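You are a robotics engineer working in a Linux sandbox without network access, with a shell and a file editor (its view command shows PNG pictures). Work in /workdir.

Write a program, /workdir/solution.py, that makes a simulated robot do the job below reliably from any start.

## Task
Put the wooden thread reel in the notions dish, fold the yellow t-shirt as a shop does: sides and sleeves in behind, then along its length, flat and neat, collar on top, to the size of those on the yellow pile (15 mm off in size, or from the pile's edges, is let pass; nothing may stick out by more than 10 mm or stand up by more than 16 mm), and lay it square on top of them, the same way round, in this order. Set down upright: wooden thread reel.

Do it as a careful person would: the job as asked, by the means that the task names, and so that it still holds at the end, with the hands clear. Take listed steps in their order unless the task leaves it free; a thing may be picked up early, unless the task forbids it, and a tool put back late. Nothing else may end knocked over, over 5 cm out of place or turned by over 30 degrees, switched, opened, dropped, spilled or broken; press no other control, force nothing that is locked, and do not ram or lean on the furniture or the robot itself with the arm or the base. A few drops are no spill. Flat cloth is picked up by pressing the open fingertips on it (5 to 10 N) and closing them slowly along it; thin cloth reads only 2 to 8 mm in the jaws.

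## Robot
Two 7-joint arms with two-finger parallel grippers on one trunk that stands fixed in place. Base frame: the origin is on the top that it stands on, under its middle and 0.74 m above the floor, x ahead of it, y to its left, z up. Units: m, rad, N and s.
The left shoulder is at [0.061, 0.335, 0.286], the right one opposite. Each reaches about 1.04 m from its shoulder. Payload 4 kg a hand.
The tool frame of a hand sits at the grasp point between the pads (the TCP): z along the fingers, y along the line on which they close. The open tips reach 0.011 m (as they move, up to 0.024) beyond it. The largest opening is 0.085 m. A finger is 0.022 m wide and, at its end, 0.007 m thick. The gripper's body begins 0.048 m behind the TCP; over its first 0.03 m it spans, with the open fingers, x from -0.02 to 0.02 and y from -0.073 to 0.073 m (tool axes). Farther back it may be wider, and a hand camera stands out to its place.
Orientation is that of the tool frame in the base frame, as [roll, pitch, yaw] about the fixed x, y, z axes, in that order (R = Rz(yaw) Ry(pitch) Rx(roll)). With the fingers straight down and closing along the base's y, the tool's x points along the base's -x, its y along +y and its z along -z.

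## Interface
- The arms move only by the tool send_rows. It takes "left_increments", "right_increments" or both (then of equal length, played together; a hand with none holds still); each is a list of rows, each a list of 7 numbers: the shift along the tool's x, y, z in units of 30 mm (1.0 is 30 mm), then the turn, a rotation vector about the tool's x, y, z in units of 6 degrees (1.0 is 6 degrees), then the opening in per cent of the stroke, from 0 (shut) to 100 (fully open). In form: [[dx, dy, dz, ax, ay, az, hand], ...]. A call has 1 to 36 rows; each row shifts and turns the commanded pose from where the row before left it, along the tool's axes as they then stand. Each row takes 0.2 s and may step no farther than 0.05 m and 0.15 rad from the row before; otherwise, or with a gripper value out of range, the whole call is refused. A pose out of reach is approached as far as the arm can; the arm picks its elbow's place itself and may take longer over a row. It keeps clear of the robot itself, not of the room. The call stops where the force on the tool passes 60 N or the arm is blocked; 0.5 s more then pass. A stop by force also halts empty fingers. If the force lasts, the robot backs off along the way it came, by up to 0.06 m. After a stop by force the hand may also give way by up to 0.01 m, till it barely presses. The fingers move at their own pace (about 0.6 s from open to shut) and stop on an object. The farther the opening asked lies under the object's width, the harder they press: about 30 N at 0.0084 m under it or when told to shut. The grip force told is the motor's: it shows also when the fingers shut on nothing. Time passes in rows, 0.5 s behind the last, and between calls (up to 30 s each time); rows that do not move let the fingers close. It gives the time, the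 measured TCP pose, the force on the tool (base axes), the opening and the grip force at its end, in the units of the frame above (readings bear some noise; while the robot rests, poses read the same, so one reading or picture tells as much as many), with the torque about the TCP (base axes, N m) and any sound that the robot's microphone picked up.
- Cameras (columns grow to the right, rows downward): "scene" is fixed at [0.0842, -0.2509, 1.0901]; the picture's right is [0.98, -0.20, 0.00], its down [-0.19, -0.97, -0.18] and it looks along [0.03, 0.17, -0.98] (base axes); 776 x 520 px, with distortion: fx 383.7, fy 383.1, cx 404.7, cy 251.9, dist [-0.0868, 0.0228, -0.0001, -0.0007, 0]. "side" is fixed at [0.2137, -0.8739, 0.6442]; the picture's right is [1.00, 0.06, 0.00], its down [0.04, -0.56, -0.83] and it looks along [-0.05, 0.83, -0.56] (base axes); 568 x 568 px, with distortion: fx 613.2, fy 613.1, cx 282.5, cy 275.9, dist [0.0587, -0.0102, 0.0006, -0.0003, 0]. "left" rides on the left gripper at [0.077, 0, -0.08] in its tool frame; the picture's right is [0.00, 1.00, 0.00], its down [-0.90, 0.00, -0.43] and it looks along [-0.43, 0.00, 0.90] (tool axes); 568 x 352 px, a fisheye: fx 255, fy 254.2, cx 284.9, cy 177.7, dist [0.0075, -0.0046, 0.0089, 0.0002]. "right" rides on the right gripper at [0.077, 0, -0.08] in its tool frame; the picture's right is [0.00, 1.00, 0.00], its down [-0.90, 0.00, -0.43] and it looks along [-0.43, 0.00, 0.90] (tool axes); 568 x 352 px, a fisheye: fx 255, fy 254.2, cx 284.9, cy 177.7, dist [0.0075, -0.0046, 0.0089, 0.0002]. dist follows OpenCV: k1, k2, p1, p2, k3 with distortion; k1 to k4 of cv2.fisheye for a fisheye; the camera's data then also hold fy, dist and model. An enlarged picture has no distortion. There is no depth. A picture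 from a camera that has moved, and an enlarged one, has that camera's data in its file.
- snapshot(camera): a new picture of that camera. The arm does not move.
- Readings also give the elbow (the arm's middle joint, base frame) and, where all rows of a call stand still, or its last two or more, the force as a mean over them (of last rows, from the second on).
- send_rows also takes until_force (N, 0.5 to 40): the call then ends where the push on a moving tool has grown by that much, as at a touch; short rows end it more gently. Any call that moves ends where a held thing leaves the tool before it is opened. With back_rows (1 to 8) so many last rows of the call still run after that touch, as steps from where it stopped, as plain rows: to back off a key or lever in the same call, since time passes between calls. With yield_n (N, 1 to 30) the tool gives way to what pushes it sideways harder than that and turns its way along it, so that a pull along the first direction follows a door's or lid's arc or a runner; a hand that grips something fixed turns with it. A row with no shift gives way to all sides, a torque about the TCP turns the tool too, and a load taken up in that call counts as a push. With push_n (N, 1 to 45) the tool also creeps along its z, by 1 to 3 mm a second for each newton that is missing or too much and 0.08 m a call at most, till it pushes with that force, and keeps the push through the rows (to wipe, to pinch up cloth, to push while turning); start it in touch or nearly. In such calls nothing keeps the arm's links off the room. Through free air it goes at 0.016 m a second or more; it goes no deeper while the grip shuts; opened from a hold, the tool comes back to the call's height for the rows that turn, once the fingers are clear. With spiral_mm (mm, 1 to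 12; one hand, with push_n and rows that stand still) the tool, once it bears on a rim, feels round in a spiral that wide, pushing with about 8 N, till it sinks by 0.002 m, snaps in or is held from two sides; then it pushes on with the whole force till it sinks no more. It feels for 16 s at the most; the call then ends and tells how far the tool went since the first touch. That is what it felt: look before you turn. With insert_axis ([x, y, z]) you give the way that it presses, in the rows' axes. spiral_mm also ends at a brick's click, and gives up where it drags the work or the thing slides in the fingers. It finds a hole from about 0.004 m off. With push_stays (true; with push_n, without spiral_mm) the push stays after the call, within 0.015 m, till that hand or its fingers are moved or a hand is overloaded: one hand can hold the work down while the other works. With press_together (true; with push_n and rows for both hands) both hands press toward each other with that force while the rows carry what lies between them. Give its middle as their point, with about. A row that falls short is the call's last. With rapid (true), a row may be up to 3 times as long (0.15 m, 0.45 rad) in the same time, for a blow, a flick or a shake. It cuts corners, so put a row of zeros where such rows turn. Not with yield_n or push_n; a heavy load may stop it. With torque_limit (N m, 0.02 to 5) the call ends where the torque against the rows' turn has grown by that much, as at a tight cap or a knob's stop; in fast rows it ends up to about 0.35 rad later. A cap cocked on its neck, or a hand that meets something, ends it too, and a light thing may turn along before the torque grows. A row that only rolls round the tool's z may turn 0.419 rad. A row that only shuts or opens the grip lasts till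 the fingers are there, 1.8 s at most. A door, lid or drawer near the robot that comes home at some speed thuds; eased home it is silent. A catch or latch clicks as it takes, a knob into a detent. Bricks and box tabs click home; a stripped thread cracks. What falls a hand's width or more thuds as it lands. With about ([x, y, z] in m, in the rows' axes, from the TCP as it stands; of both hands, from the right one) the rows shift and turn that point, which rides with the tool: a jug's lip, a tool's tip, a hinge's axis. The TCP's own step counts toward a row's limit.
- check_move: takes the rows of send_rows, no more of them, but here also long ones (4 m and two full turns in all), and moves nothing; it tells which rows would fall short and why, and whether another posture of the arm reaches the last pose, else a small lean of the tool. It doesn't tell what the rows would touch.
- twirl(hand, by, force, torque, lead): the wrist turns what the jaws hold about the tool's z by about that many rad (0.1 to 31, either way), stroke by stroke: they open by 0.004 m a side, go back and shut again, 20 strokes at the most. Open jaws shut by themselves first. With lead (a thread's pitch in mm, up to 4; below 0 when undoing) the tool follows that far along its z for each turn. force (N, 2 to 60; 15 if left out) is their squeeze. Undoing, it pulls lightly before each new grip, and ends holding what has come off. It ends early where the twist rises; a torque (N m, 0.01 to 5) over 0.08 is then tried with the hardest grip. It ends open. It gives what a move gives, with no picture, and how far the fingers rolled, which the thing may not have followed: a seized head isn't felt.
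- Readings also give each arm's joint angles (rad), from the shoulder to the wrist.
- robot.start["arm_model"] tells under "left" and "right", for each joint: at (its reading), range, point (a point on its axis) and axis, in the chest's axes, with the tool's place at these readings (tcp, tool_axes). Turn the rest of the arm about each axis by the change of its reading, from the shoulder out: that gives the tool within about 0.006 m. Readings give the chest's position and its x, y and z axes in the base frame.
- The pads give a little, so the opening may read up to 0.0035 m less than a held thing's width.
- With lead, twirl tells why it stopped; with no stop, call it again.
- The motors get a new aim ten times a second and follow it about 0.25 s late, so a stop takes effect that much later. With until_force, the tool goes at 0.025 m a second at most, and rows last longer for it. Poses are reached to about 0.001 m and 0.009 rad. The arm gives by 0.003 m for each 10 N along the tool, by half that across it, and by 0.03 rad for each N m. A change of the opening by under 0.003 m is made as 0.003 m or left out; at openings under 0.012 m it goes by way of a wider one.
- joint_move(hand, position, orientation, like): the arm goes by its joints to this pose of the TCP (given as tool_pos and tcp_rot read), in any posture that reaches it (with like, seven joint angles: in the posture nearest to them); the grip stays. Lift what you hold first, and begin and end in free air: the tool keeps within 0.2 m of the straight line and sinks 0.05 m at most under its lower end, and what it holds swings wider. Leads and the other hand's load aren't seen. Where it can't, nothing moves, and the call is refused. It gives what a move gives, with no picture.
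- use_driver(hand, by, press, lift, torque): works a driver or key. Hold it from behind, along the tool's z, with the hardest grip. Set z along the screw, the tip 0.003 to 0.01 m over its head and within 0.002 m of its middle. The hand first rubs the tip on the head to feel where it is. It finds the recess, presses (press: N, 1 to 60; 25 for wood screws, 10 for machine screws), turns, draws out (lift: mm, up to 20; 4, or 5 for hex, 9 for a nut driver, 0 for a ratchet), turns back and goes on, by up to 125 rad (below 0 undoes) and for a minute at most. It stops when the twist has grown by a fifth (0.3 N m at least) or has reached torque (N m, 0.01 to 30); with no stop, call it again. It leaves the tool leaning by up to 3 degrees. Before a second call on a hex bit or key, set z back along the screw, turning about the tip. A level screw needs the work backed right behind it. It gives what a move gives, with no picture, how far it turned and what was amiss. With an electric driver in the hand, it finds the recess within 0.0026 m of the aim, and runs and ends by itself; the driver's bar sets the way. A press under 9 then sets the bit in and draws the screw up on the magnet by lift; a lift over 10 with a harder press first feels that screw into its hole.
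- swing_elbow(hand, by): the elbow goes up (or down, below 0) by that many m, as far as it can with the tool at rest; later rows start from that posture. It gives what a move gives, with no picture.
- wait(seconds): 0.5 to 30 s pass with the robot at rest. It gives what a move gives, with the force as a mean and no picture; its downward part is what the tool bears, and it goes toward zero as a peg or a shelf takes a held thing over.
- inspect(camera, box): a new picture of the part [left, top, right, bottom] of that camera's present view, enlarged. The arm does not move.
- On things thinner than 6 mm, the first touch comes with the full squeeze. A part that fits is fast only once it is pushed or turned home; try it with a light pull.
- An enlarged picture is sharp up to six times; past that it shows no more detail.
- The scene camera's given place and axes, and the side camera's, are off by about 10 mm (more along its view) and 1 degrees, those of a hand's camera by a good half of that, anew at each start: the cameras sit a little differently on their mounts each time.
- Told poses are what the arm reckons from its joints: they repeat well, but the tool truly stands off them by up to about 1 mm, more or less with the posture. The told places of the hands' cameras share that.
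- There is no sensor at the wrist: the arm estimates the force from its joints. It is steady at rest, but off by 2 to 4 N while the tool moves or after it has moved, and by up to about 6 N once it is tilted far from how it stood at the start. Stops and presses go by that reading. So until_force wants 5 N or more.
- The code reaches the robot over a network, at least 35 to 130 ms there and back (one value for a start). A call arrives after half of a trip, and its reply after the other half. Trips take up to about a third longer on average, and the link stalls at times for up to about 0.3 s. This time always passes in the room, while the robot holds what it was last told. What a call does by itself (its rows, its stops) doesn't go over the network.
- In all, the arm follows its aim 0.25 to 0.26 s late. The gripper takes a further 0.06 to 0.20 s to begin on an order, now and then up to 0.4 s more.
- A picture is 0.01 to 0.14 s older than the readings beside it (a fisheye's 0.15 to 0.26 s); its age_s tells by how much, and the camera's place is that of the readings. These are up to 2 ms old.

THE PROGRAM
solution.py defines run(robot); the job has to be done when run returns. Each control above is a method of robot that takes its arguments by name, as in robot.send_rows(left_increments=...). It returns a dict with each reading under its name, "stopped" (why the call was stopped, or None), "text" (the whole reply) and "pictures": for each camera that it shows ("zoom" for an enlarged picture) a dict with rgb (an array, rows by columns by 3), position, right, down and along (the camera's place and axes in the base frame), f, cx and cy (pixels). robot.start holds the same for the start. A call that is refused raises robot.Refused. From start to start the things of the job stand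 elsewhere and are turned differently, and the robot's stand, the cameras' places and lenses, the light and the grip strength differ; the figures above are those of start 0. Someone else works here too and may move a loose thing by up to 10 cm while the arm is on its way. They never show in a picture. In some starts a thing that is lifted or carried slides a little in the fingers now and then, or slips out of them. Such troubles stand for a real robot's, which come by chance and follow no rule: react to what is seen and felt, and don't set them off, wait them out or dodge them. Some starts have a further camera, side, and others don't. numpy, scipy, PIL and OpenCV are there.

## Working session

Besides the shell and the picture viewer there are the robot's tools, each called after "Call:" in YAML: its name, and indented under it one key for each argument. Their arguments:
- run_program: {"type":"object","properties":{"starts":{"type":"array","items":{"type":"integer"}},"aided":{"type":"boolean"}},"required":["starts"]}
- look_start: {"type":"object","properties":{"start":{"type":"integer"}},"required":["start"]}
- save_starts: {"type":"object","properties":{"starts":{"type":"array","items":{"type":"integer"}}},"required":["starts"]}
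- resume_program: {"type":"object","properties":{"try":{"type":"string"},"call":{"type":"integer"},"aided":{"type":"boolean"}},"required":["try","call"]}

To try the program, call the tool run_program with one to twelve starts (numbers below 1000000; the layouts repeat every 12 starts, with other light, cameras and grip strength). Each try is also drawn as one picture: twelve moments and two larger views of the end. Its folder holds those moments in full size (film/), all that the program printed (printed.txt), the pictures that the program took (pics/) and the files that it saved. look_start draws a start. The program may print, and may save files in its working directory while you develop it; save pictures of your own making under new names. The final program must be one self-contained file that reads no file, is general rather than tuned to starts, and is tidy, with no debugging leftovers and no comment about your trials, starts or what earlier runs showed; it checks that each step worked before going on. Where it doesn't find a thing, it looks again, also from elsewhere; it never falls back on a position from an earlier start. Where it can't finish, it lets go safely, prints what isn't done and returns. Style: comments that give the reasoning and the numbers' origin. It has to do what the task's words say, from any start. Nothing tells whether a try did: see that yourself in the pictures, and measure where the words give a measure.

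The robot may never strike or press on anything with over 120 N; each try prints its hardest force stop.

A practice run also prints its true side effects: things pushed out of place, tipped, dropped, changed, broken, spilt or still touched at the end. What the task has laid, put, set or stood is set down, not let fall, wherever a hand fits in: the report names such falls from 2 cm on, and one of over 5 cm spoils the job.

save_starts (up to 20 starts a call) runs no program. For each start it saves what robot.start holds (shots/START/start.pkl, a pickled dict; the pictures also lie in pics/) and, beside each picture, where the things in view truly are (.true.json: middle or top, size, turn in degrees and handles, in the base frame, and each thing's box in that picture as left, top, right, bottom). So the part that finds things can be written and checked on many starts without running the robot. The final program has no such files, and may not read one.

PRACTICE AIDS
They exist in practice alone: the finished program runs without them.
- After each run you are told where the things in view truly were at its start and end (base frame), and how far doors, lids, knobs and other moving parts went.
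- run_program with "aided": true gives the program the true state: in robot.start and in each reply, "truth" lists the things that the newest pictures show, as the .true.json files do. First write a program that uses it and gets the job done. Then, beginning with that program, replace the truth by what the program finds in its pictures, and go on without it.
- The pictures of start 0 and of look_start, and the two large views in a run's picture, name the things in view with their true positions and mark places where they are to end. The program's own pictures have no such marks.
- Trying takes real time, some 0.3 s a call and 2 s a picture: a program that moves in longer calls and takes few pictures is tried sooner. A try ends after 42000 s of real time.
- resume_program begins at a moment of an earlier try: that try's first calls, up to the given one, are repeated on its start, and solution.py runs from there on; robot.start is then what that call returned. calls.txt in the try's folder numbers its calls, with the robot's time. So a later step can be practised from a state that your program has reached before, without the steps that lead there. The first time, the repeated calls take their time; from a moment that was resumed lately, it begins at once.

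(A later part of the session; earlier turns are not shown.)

View /workdir/pics/m0.png

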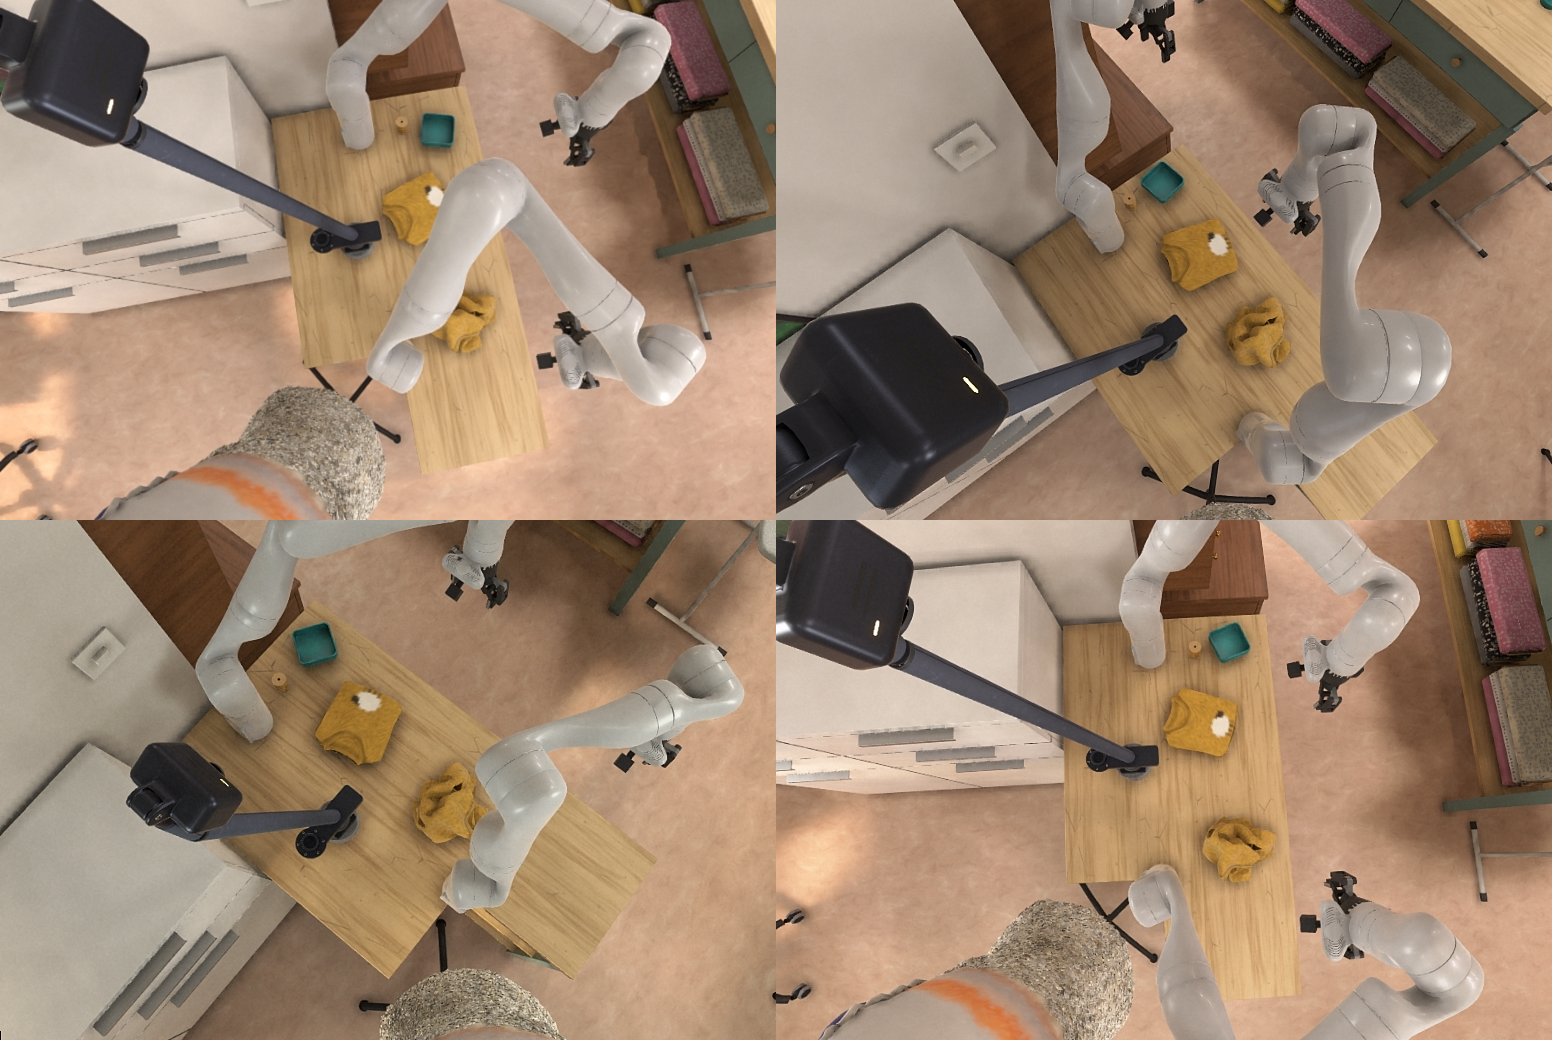

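View /workdir/pics/m1.png

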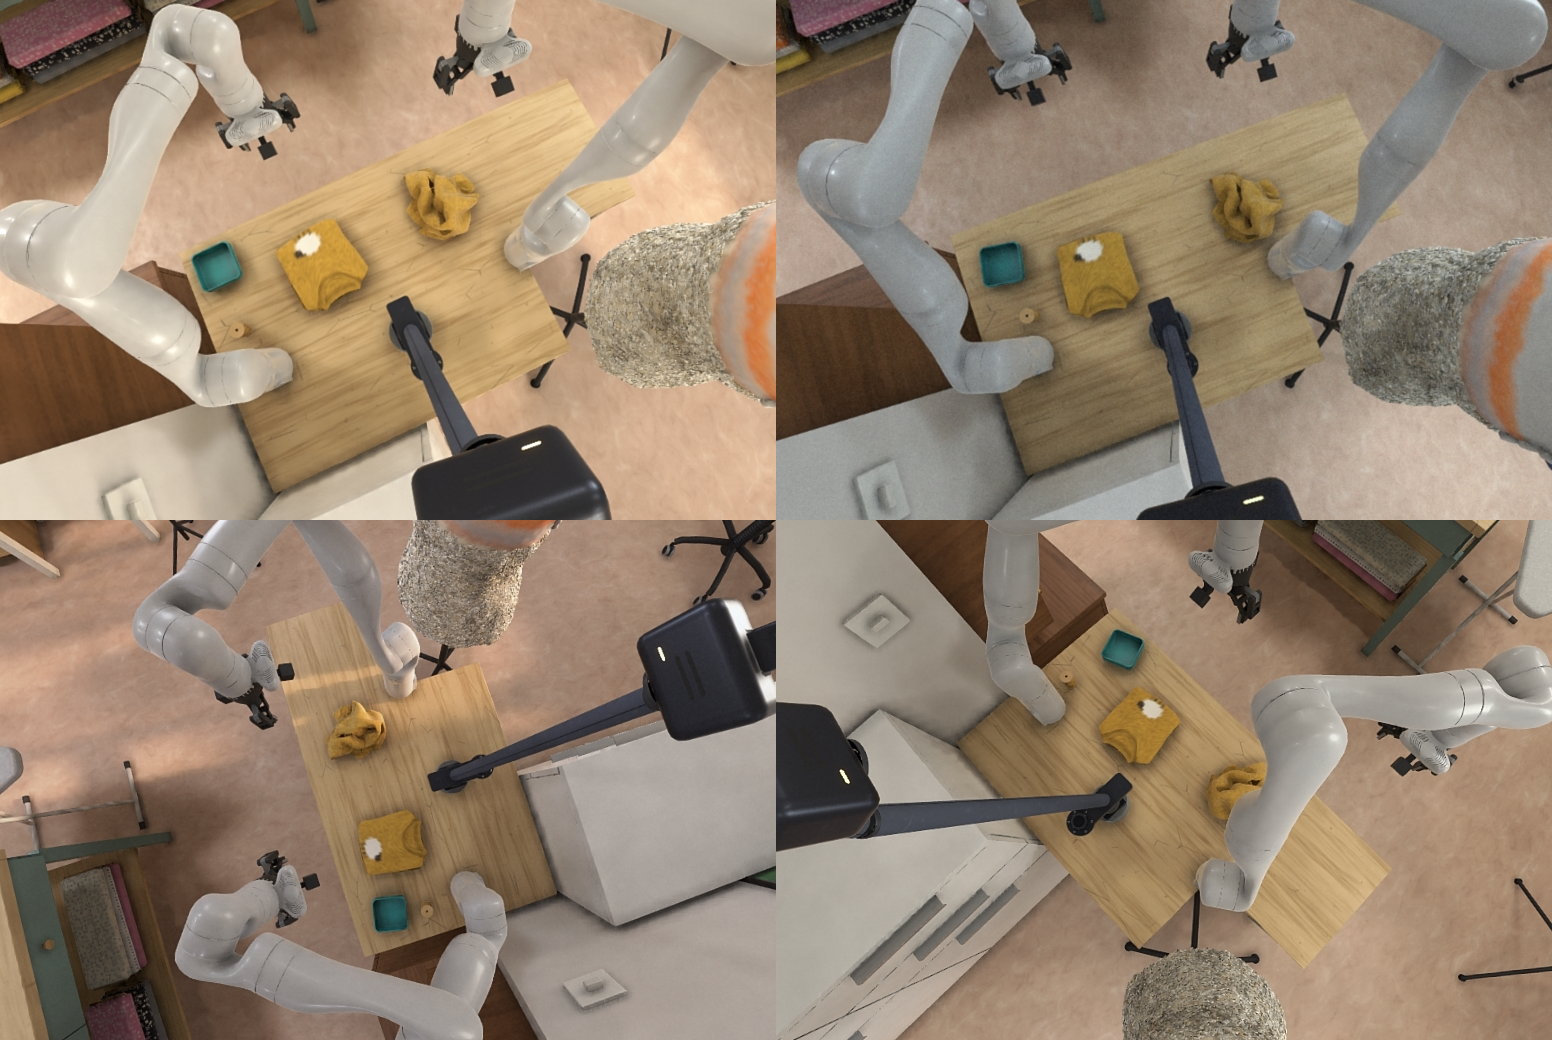

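View /workdir/pics/m2.png

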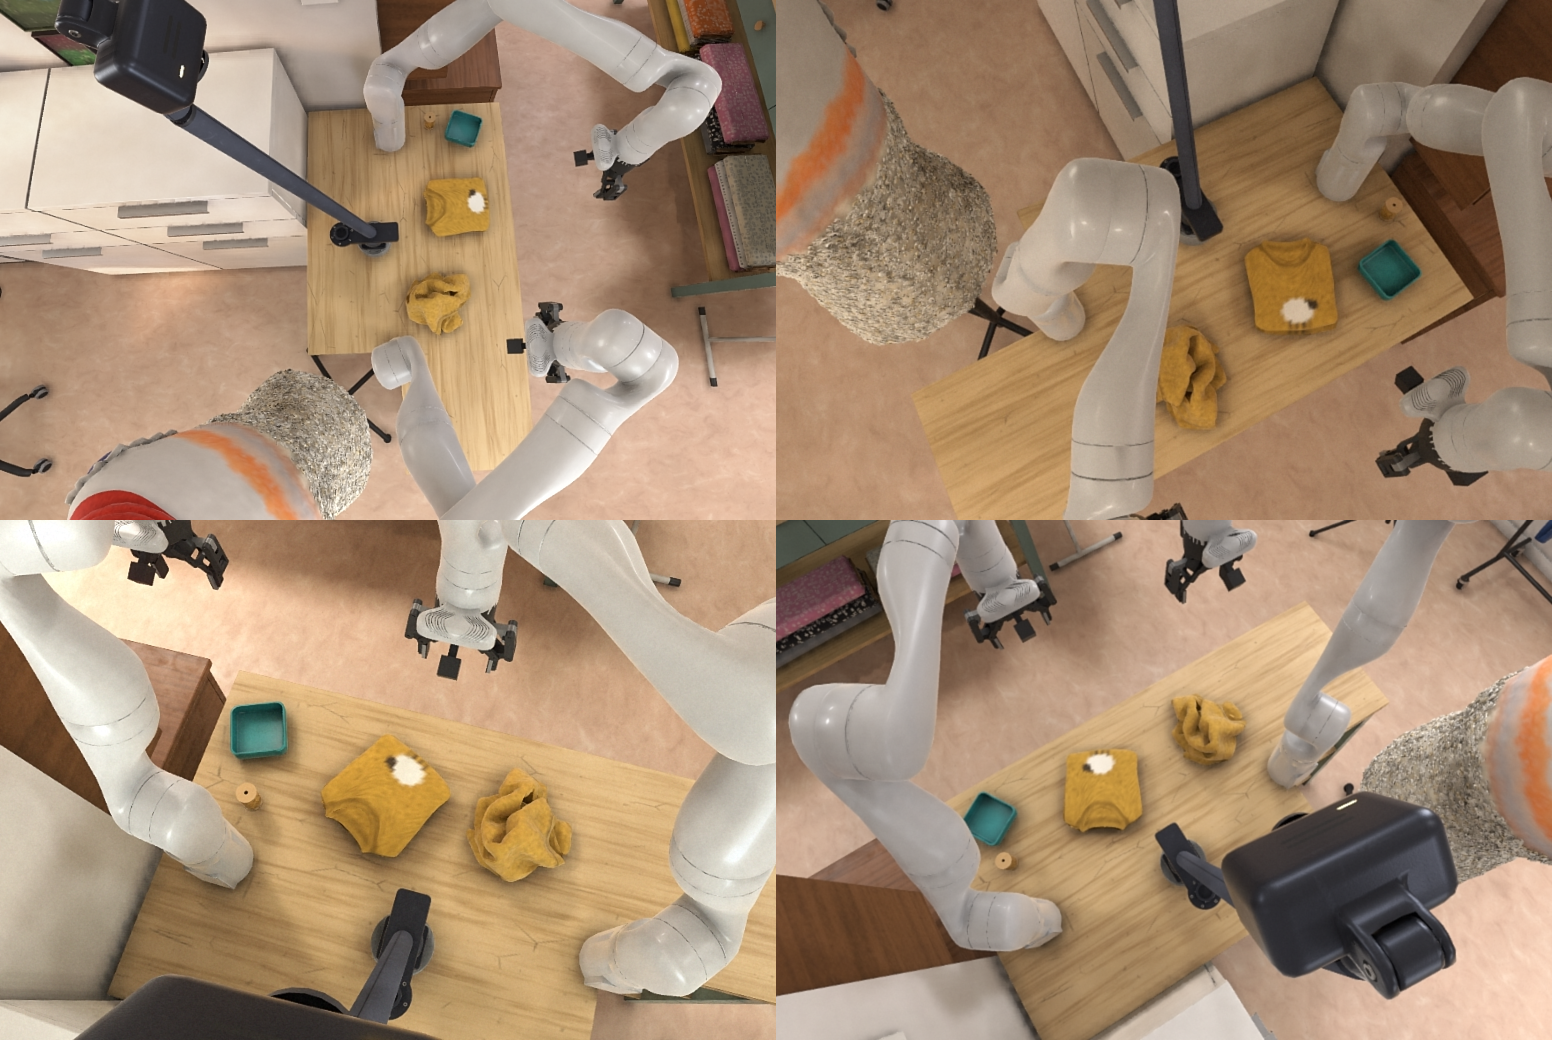

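```bash
mkdir -p /workdir/dev; cd /workdir; cat > dev/lib0.py <<'E'
import time
import numpy as np, cv2
from scipy.spatial.transform import Rotation as Rot

def down(yaw=0.0, tilt=0.0, tilt_dir=0.0):
    """Fingers down; yaw 0 = camera toward the robot, closing along y. tilt: fingertips lean toward tilt_dir."""
    R = Rot.from_euler('z', yaw).as_matrix() @ np.diag([-1.0, 1.0, -1.0])
    axis = np.array([np.sin(tilt_dir), -np.cos(tilt_dir), 0.0])
    return Rot.from_rotvec(axis * tilt).as_matrix() @ R

class Arms:
    def __init__(s, robot):
        s.robot = robot; s.r = robot.start; s.t0 = time.time()
        s.grip = {h: 100.0 if s.r[h + '_finger_gap'] > 0.08 else (0.0 if s.r[h+'_grasp_force']>5 else s.r[h + '_finger_gap']/0.085*100) for h in ('left', 'right')}
    def pose(s, h):
        return np.array(s.r[h + '_tool_pos'], float), Rot.from_euler('xyz', s.r[h + '_tcp_rot']).as_matrix()
    def rows(s, h, path):
        p, R = s.pose(h); out = []
        for q, Q, g in path:
            out.append([*(R.T @ (q - p) / 0.03), *(Rot.from_matrix(R.T @ Q).as_rotvec() / np.radians(6)), float(g)])
            p, R = q, Q
        return [[float(v) for v in r] for r in out]
    def play(s, paths, **kw):
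        n = len(next(iter(paths.values())))
        rows = {h: s.rows(h, p) for h, p in paths.items()}
        for i in range(0, n, 36):
            s.r = s.robot.send_rows(**{h + '_increments': r[i:i + 36] for h, r in rows.items()}, **kw)
            for h in rows: s.grip[h] = rows[h][i:i + 36][-1][6]
            if s.r['stopped']:
                print('   stopped:', s.r['stopped']); break
        return s.r
    def move(s, step=0.04, turn=0.13, hold=0, n=None, kw={}, **goals):
        """goals: hand=(pos, R or None, grip or None) or a list of such."""
        goals = {h: (g if isinstance(g, list) else [g]) for h, g in goals.items()}
        cur = {h: (*s.pose(h), s.grip[h]) for h in goals}; paths = {h: [] for h in goals}
        for k in range(len(next(iter(goals.values())))):
            seg = {}; m = 1
            for h in goals:
                p, R, g = cur[h]; t = list(goals[h][k]) + [None] * 2
                q = p if t[0] is None else np.array(t[0], float); Q = R if t[1] is None else t[1]; G = g if t[2] is None else t[2]
                rv = Rot.from_matrix(R.T @ Q).as_rotvec()
                m = max(m, int(np.ceil(np.linalg.norm(q - p) / step)), int(np.ceil(np.linalg.norm(rv) / turn)))
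                seg[h] = (p, R, g, q, rv, G); cur[h] = (q, Q, G)
            if n: m = max(m, n)
            for h, (p, R, g, q, rv, G) in seg.items():
                for i in range(1, m + 1):
                    f = i / m
                    paths[h].append((p + (q - p) * f, R @ Rot.from_rotvec(rv * f).as_matrix(), g + (G - g) * f))
        for h in goals: paths[h] += [cur[h]] * hold
        s.play(paths, **kw)
        for h in goals:
            p, R = s.pose(h)
            print(f"{s.r['clock']:.1f} real {time.time()-s.t0:.0f} {h} at {p.round(4)} err {(1000*(p-cur[h][0])).round(1)} {np.degrees(Rot.from_matrix(R.T@cur[h][1]).magnitude()):.1f}deg F {s.r[h+'_force']} gap {s.r[h+'_finger_gap']} gf {s.r[h+'_grasp_force']} q {s.r[h+'_joint angles']}")
        return s.r
def shirt(r):
    for t in (r.get('truth') or []):
        if isinstance(t, dict) and t.get('name') == 'yellow t-shirt': return t
E
cat > dev/e1.py <<'E'
def run(robot):
    A = Arms(robot)
    print(robot.start.get('truth'))
    A.move(left=((0.36, 0.10, 0.20), down()), right=((0.42, -0.30, 0.20), down()))
    print(A.r['text']); print(A.r.keys(), A.r['pictures'].keys())
    t=time.time(); r=robot.snapshot(camera='right'); print(time.time()-t, r['text'])
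    t=time.time(); r=robot.snapshot(camera='left'); print(time.time()-t)
    t=time.time(); r=robot.inspect(camera='side',box=[250,330,440,490]); print(time.time()-t, r['text'], {k:(v if k!='rgb' else v.shape) for k,v in r['pictures']['zoom'].items()})
    t=time.time(); r=robot.inspect(camera='side',box=[230,210,400,330]); print(time.time()-t)
    t=time.time(); r=robot.inspect(camera='right',box=[180,10,440,220]); print(time.time()-t, r['text'], {k:(v if k!='rgb' else v.shape) for k,v in r['pictures']['zoom'].items()})
    t=time.time(); r=robot.inspect(camera='left',box=[130,10,390,220]); print(time.time()-t)
    t=time.time(); r=robot.inspect(camera='scene',box=[260,60,560,480]); print(time.time()-t)
    t=time.time(); r=robot.wait(seconds=5); print(time.time()-t, r['text'])
E
cat dev/lib0.py dev/e1.py > solution.py
```

```text
(no output)
```

Call:
run_program:
  starts: [0]
  aided: true

```text
start 0: the program ran to its end; ended at 8 s after 9 calls; force stops 0; side effects: none; picture: runs/002_start0/film.png
truly, at the start (base frame, m): wooden thread reel middle [0.191, 0.326, 0.025], turned 66.0 degrees; notions dish top [0.297, 0.296, 0.004], turned 75.0 degrees; yellow t-shirt middle [0.242, -0.264, 0.029], its own corners (two of the hem, then the upper outer ends) [[0.301, -0.241, 0.002], [0.281, -0.305, 0.002], [0.249, -0.35, 0.004], [0.218, -0.237, 0.001]], the middle of its top edge [0.234, -0.325, 0.027], 22% lying open; notions dish middle [0.297, 0.296, 0.014], turned 75.0 degrees; folded yellow t-shirt middle [0.192, 0.058, 0.03], turned 111.0 degrees; folded yellow t-shirt middle [0.196, 0.063, 0.01], turned 109.0 degrees
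truly, at the end (base frame, m): wooden thread reel middle [0.191, 0.326, 0.025], turned 66.0 degrees; notions dish top [0.297, 0.296, 0.004], turned 75.0 degrees; yellow t-shirt middle [0.242, -0.264, 0.029], its own corners (two of the hem, then the upper outer ends) [[0.301, -0.241, 0.002], [0.281, -0.305, 0.002], [0.249, -0.35, 0.004], [0.218, -0.237, 0.001]], the middle of its top edge [0.234, -0.325, 0.027], 22% lying open; folded yellow t-shirt middle [0.192, 0.058, 0.03], turned 111.0 degrees; folded yellow t-shirt middle [0.196, 0.063, 0.01], turned 109.0 degrees; notions dish middle [0.297, 0.296, 0.014], turned 75.0 degrees
st_torque: [0.01, -0.46, 0.1]
right_finger_gap: 0.0851
right_grasp_force: 0.2
right_joint angles: [-2.157, -0.894, -1.414, 1.916, -0.883, 1.471, -2.189]
right_elbow: [0.2339, -0.048, 0.545]
left joints allow a turn about the tool's z of: [1.745, -6.283]
right joints allow a turn about the tool's z of: [1.222, -6.109]
chest position: [0.0002, 0.0001, 0.2858]
chest axes: [[1.0, 0.0001, 0.0], [-0.0001, 1.0, 0.0], [0.0, 0.0, 1.0]]
dict_keys(['stopped', 'text', 'clock', 'left_tool_pos', 'left_tcp_rot', 'left_force', 'left_wrist_torque', 'left_finger_gap', 'left_grasp_force', 'left_joint angles', 'left_elbow', 'right_tool_pos', 'right_tcp_rot', 'right_force', 'right_wrist_torque', 'right_finger_gap', 'right_grasp_force', 'right_joint angles', 'right_elbow', "left joints allow a turn about the tool's z of", "right joints allow a turn about the tool's z of", 'chest position', 'chest axes', 'truth', 'pictures']) dict_keys([])
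0.7038722038269043 taken
0.602954626083374
0.5204401016235352 3.00 times; it has an f, cx and cy of its own {'position': array([ 0.2137, -0.8739,  0.6442]), 'right': array([0.998 , 0.0637, 0.    ]), 'down': array([ 0.0358, -0.561 , -0.827 ]), 'along': array([-0.0527,  0.8253, -0.5622]), 'f': 1840.2, 'cx': 97.2, 'cy': -115.8, 'age_s': 0.04, 'rgb': (568, 568, 3)}
0.47673630714416504
0.5407557487487793 1.64 times; it has an f, cx and cy of its own {'position': array([ 0.3426, -0.3014,  0.2798]), 'right': array([-1.e-03,  1.e+00, -7.e-04]), 'down': array([0.9019, 0.0012, 0.4318]), 'along': array([ 4.318e-01, -2.000e-04, -9.019e-01]), 'f': 419.2, 'cx': 216.6, 'cy': 434.1, 'age_s': 0.215, 'rgb': (568, 568, 3)}
0.5387454032897949
0.6493649482727051
3.4451332092285156 clock: 8.0
left_tool_pos: [0.3605, 0.0998, 0.2005]
left_tcp_rot: [3.142, 0.0, -3.14]
left_force: [0.7, -0.9, -0.9]
left_mean force: [0.72, -0.82, -0.88]
left_wrist_torque: [0.24, 0.02, 0.08]
left_finger_gap: 0.0851
left_grasp_force: 0.0
left_joint angles: [0.227, 0.344, -0.552, 1.873, 0.213, 0.984, 2.271]
left_elbow: [0.1969, 0.305, 0.6831]
right_tool_pos: [0.4195, -0.3003, 0.1998]
right_tcp_rot: [3.141, 0.002, -3.14]
right_force: [-2.3, -0.9, 1.8]
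right_mean force: [-2.29, -0.79, 1.84]
right_wrist_torque: [0.01, -0.47, 0.11]
right_finger_gap: 0.0851
right_grasp_force: 0.0
right_joint angles: [-2.157, -0.892, -1.414, 1.916, -0.883, 1.471, -2.187]
right_elbow: [0.2351, -0.048, 0.5449]
chest position: [0.0002, 0.0001, 0.2858]
chest axes: [[1.0, 0.0, 0.0], [0.0, 1.0, 0.0], [0.0, 0.0, 1.0]]
```

```bash
cd /workdir; ls -R runs | head -60; head -20 runs/002_start0/printed.txt; cat runs/002_start0/calls.txt; cat > dev/mont.py <<'E'
import sys,cv2,numpy as np
# mont.py out cols width files...
out,cols,w=sys.argv[1],int(sys.argv[2]),int(sys.argv[3])
ims=[]
for f in sys.argv[4:]:
    im=cv2.imread(f); im=cv2.resize(im,(w,int(im.shape[0]*w/im.shape[1])),interpolation=cv2.INTER_AREA if w<im.shape[1] else cv2.INTER_CUBIC)
    t='/'.join(f.split('/')[-3:]).replace('/pics','').replace('.png','').replace('runs/','')
    cv2.putText(im,t,(3,13),0,0.42,(0,0,0),3);cv2.putText(im,t,(3,13),0,0.42,(255,255,255),1); ims.append(im)
rows=[]
for i in range(0,len(ims),cols):
    r=ims[i:i+cols]; h=max(x.shape[0] for x in r)
    r=[cv2.copyMakeBorder(x,0,h-x.shape[0],0,0,0) for x in r]+[np.zeros((h,w,3),np.uint8)]*(cols-len(r))
    rows.append(np.hstack(r))
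cv2.imwrite(out,np.vstack(rows))
E
python3 dev/mont.py pics/a.png 3 568 runs/002_start0/pics/*[1-9]_*.png
```

```text
runs:
002_start0

runs/002_start0:
calls.txt
film
film.png
pics
printed.txt
solution.py

runs/002_start0/film:
00_0s.png
01_0s.png
02_0s.png
03_8s.png
04_8s.png
05_8s.png
06_8s.png
07_8s.png
08_8s.png
09_8s.png
10_8s.png
11_8s.png

runs/002_start0/pics:
000_left.json
000_left.png
000_right.json
000_right.png
000_scene.json
000_scene.png
000_side.json
000_side.png
002_right.json
002_right.png
003_left.json
003_left.png
004_zoom.json
004_zoom.png
005_zoom.json
005_zoom.png
006_zoom.json
006_zoom.png
007_zoom.json
007_zoom.png
008_zoom.json
008_zoom.png
[{'name': 'wooden thread reel', 'centre': [0.191, 0.326, 0.025], 'size': [0.036, 0.036, 0.05], 'yaw': 66.0, 'tilt': 0, 'foot_top_z': [0.0, 0.05]}, {'name': 'notions dish', 'top': [0.297, 0.296, 0.004], 'size': [0.088, 0.088], 'yaw': 75.0}, {'name': 'yellow t-shirt', 'centre': [0.242, -0.264, 0.029], 'corners': [[0.155, -0.287, 0.017], [0.288, -0.353, 0.003], [0.354, -0.226, 0.005], [0.207, -0.186, 0.009]], 'top_z': 0.093, 'own_corners': [[0.301, -0.241, 0.002], [0.281, -0.305, 0.002], [0.249, -0.35, 0.004], [0.218, -0.237, 0.001]], 'lies_open': 0.22, 'neck': [0.234, -0.325, 0.027]}, {'name': 'notions dish', 'centre': [0.297, 0.296, 0.014], 'size': [0.1, 0.1, 0.028], 'yaw': 75.0, 'tilt': 0, 'foot_top_z': [0.0, 0.028]}, {'name': 'folded yellow t-shirt', 'centre': [0.192, 0.058, 0.03], 'size': [0.18, 0.199, 0.02], 'yaw': 111.0, 'tilt': 0, 'foot_top_z': [0.02, 0.041]}, {'name': 'folded yellow t-shirt', 'centre': [0.196, 0.063, 0.01], 'size': [0.18, 0.199, 0.02], 'yaw': 109.0, 'tilt': 0, 'foot_top_z': [-0.002, 0.022]}]
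1.7 real 1 left at [0.36   0.0999 0.2007] err [ 0.  -0.1  0.7] 0.1deg F [0.8, -0.6, -1.1] gap 0.0851 gf 0.1 q [0.227, 0.342, -0.552, 1.874, 0.215, 0.983, 2.269]
1.7 real 1 right at [ 0.4196 -0.3001  0.1995] err [-0.4 -0.1 -0.5] 0.2deg F [-2.3, -0.8, 1.9] gap 0.0851 gf 0.2 q [-2.157, -0.894, -1.414, 1.916, -0.883, 1.471, -2.189]
clock: 1.7
left_tool_pos: [0.36, 0.0999, 0.2007]
left_tcp_rot: [3.142, 0.002, 3.141]
left_force: [0.8, -0.6, -1.1]
left_wrist_torque: [0.21, 0.05, 0.07]
left_finger_gap: 0.0851
left_grasp_force: 0.1
left_joint angles: [0.227, 0.342, -0.552, 1.874, 0.215, 0.983, 2.269]
left_elbow: [0.1962, 0.305, 0.6831]
right_tool_pos: [0.4196, -0.3001, 0.1995]
right_tcp_rot: [-3.14, 0.002, -3.14]
right_force: [-2.3, -0.8, 1.9]
right_wrist_torque: [0.01, -0.46, 0.1]
right_finger_gap: 0.0851
right_grasp_force: 0.2
right_joint angles: [-2.157, -0.894, -1.414, 1.916, -0.883, 1.471, -2.189]
right_elbow: [0.2339, -0.048, 0.545]
1 1.7 s send_rows
2 1.8 s snapshot
3 1.9 s snapshot
4 2.0 s inspect
5 2.1 s inspect
6 2.2 s inspect
7 2.3 s inspect
8 2.4 s inspect
9 8.0 s wait
```

View /workdir/pics/a.png

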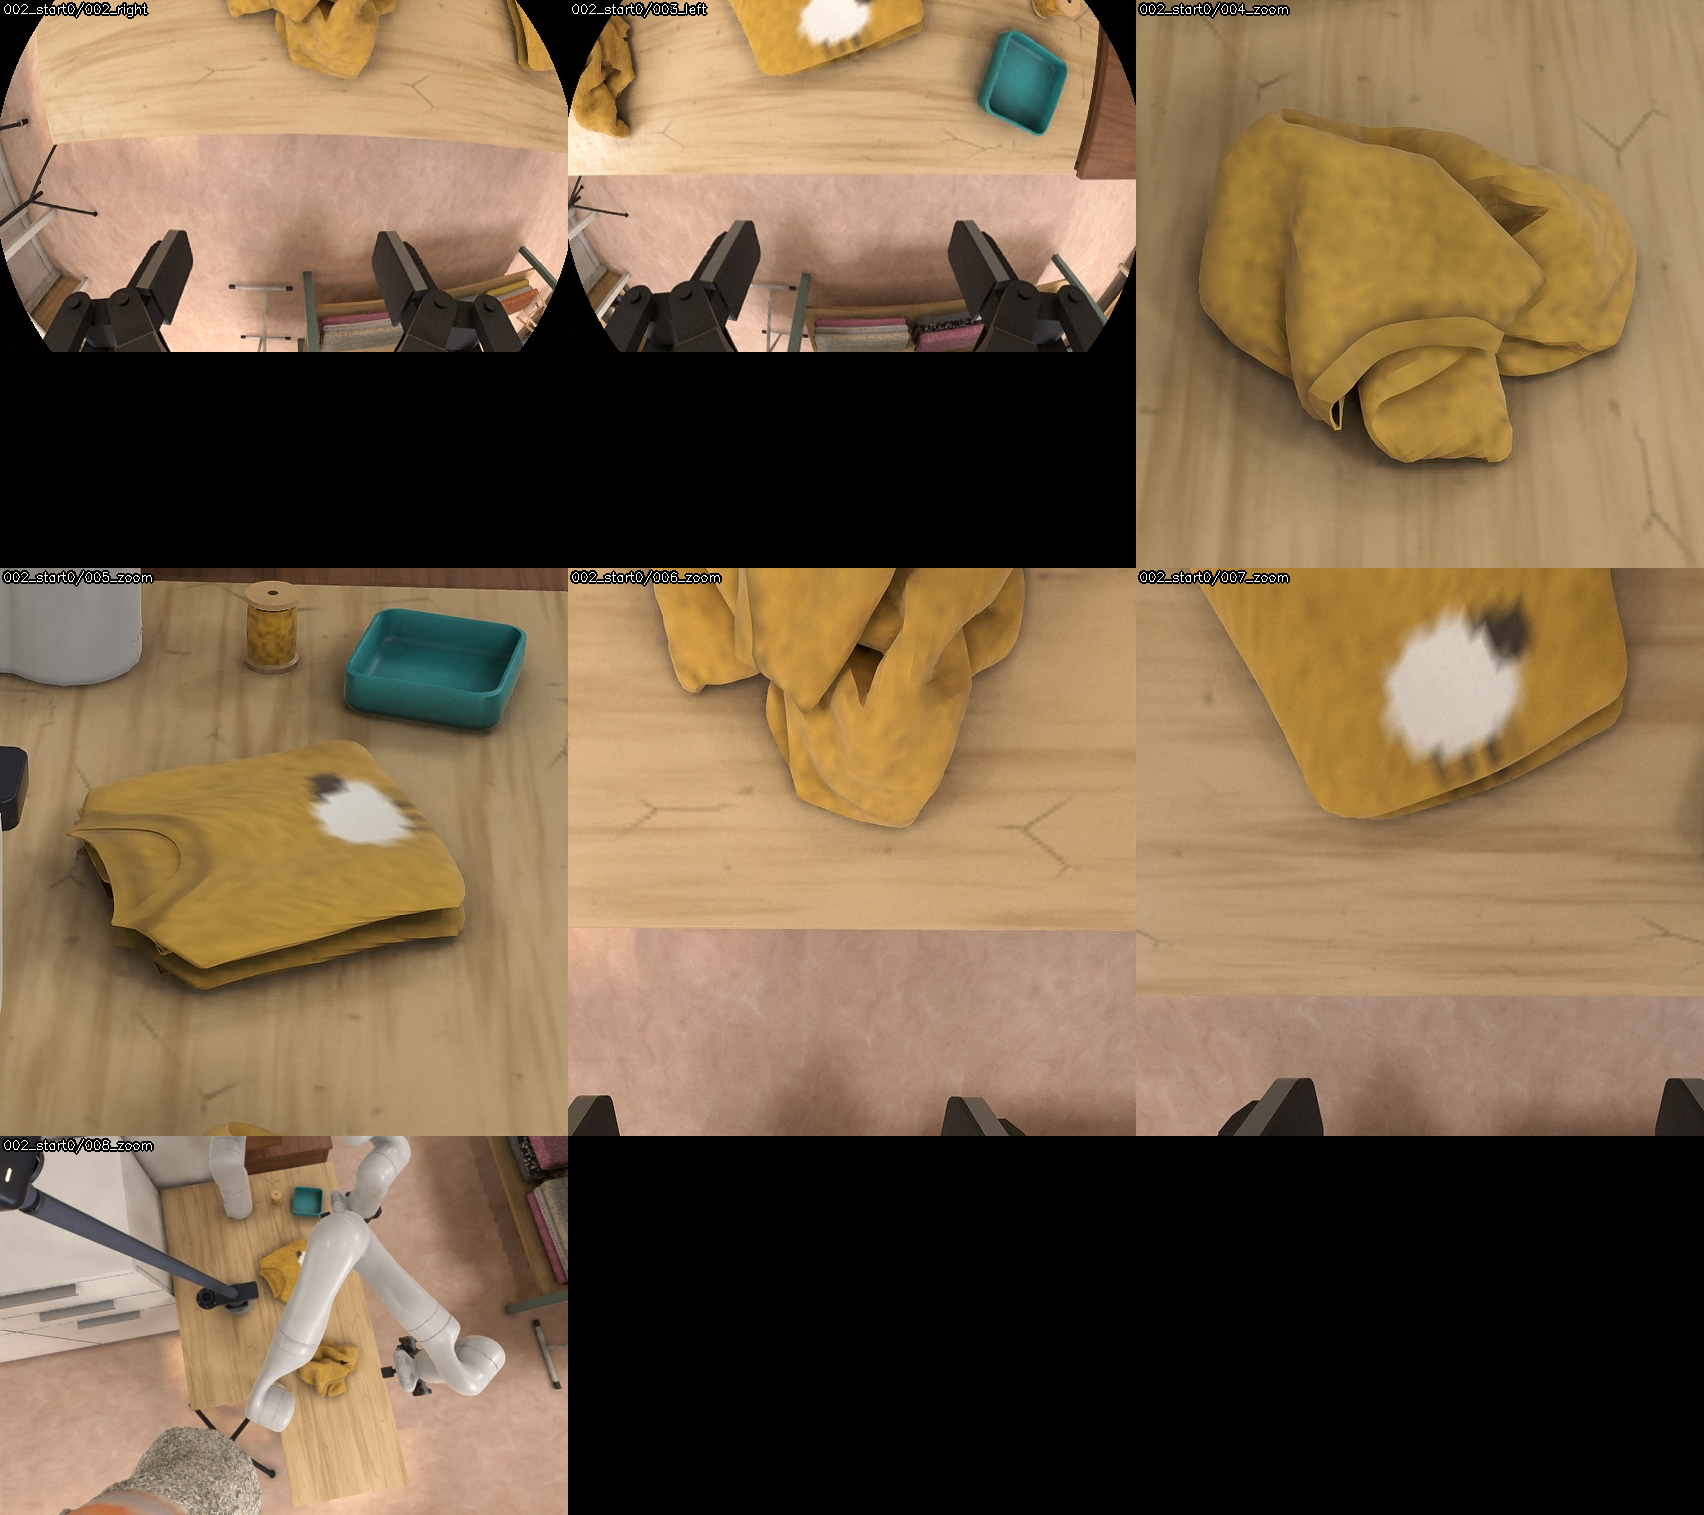

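```bash
cd /workdir; cat > dev/cam.py <<'E'
import numpy as np, cv2, json
def load(f):
    f=f.replace('.png','')
    p=json.load(open(f+'.json')); p['rgb']=cv2.imread(f+'.png')[:,:,::-1].copy(); return p
def project(pic, P):
    P=np.asarray(P,float); A=np.array([pic['right'],pic['down'],pic['along']],float)
    c=(P-np.array(pic['position']))@A.T
    z=np.maximum(c[...,2],1e-6); x,y=c[...,0]/z,c[...,1]/z
    d=pic.get('dist')
    if d is not None:
        r2=x*x+y*y
        if pic['model']=='fisheye':
            r=np.sqrt(r2)+1e-12; t=np.arctan(r); t2=t*t
            s=t*(1+t2*(d[0]+t2*(d[1]+t2*(d[2]+t2*d[3]))))/r; x,y=x*s,y*s
        else:
            s=1+r2*(d[0]+r2*(d[1]+r2*d[4]))
            x,y=x*s+2*d[2]*x*y+d[3]*(r2+2*x*x), y*s+d[2]*(r2+2*y*y)+2*d[3]*x*y
    return np.stack([pic['f']*x+pic['cx'],pic.get('fy',pic['f'])*y+pic['cy']],-1)
def top(pic,x0=-0.25,x1=0.5,y0=-0.75,y1=0.65,res=0.002,z=0.0,grid=True):
    """picture up = +x, picture left = +y"""
    xs=np.arange(x1,x0,-res); ys=np.arange(y1,y0,-res)
    X,Y=np.meshgrid(xs,ys,indexing='ij'); uv=project(pic,np.stack([X,Y,np.full_like(X,z)],-1)).astype(np.float32)
    im=cv2.remap(pic['rgb'],uv[...,0],uv[...,1],cv2.INTER_CUBIC)[:,:,::-1].copy()
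    if grid:
        for x in np.arange(np.ceil(x0*10),x1*10)/10:
            for y in np.arange(np.ceil(y0*10),y1*10)/10:
                c=(int(round((y1-y)/res)),int(round((x1-x)/res))); cv2.drawMarker(im,c,(255,0,0),0,7,1)
            cv2.putText(im,f'{x:.1f}',(2,int((x1-x)/res)),0,0.35,(255,0,0),1)
        for y in np.arange(np.ceil(y0*10),y1*10)/10: cv2.putText(im,f'{y:.1f}',(int((y1-y)/res)-10,im.shape[0]-4),0,0.35,(255,0,0),1)
    return im
E
python3 - <<'E'
import sys; sys.path.insert(0,'dev')
from cam import *
ims=[top(load(f'shots/{s}/pics/000_scene')) for s in (2,3,4,6,8,11)]
cv2.imwrite('pics/a.png',np.vstack([np.hstack(ims[i:i+2]) for i in (0,2,4)]))
E
python3 dev/mont.py pics/b.png 4 380 shots/{1,2,3,4,5,6,7,8,9,10,11}/pics/000_side.png
python3 - <<'E'
import json
for s in range(12):
    d=json.load(open(f'/workdir/shots/{s}/pics/000_side.json')); print(s,d['position'],d['along'],d['f'])
E
```

```text
0 [0.2137, -0.8739, 0.6442] [-0.0527, 0.8253, -0.5622] 613.2
1 [0.9828, 0.1325, 0.702] [-0.8237, 0.0921, -0.5595] 419.4
2 [0.7477, -0.7077, 0.677] [-0.6, 0.5921, -0.538] 442.7
3 [0.4397, -0.9833, 1.5738] [-0.1882, 0.5217, -0.8321] 766.5
4 [0.9026, 0.0552, 0.804] [-0.7165, -0.0905, -0.6917] 423.8
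5 [-0.1022, -1.1012, 1.4671] [0.2291, 0.5978, -0.7682] 766.5
6 [1.3186, -0.2701, 1.4308] [-0.6664, 0.1159, -0.7365] 766.5
7 [0.971, 0.7331, 0.8338] [-0.5974, -0.5859, -0.5475] 585.0
8 [0.6455, -0.9184, 1.1016] [-0.4007, 0.5882, -0.7024] 766.5
9 [1.1842, 0.4986, 0.922] [-0.7314, -0.3898, -0.5596] 667.0
10 [0.9068, -0.06, 1.1684] [-0.6009, 0.153, -0.7845] 633.9
11 [1.1025, -0.3646, 1.062] [-0.7014, 0.217, -0.6789] 635.9
```

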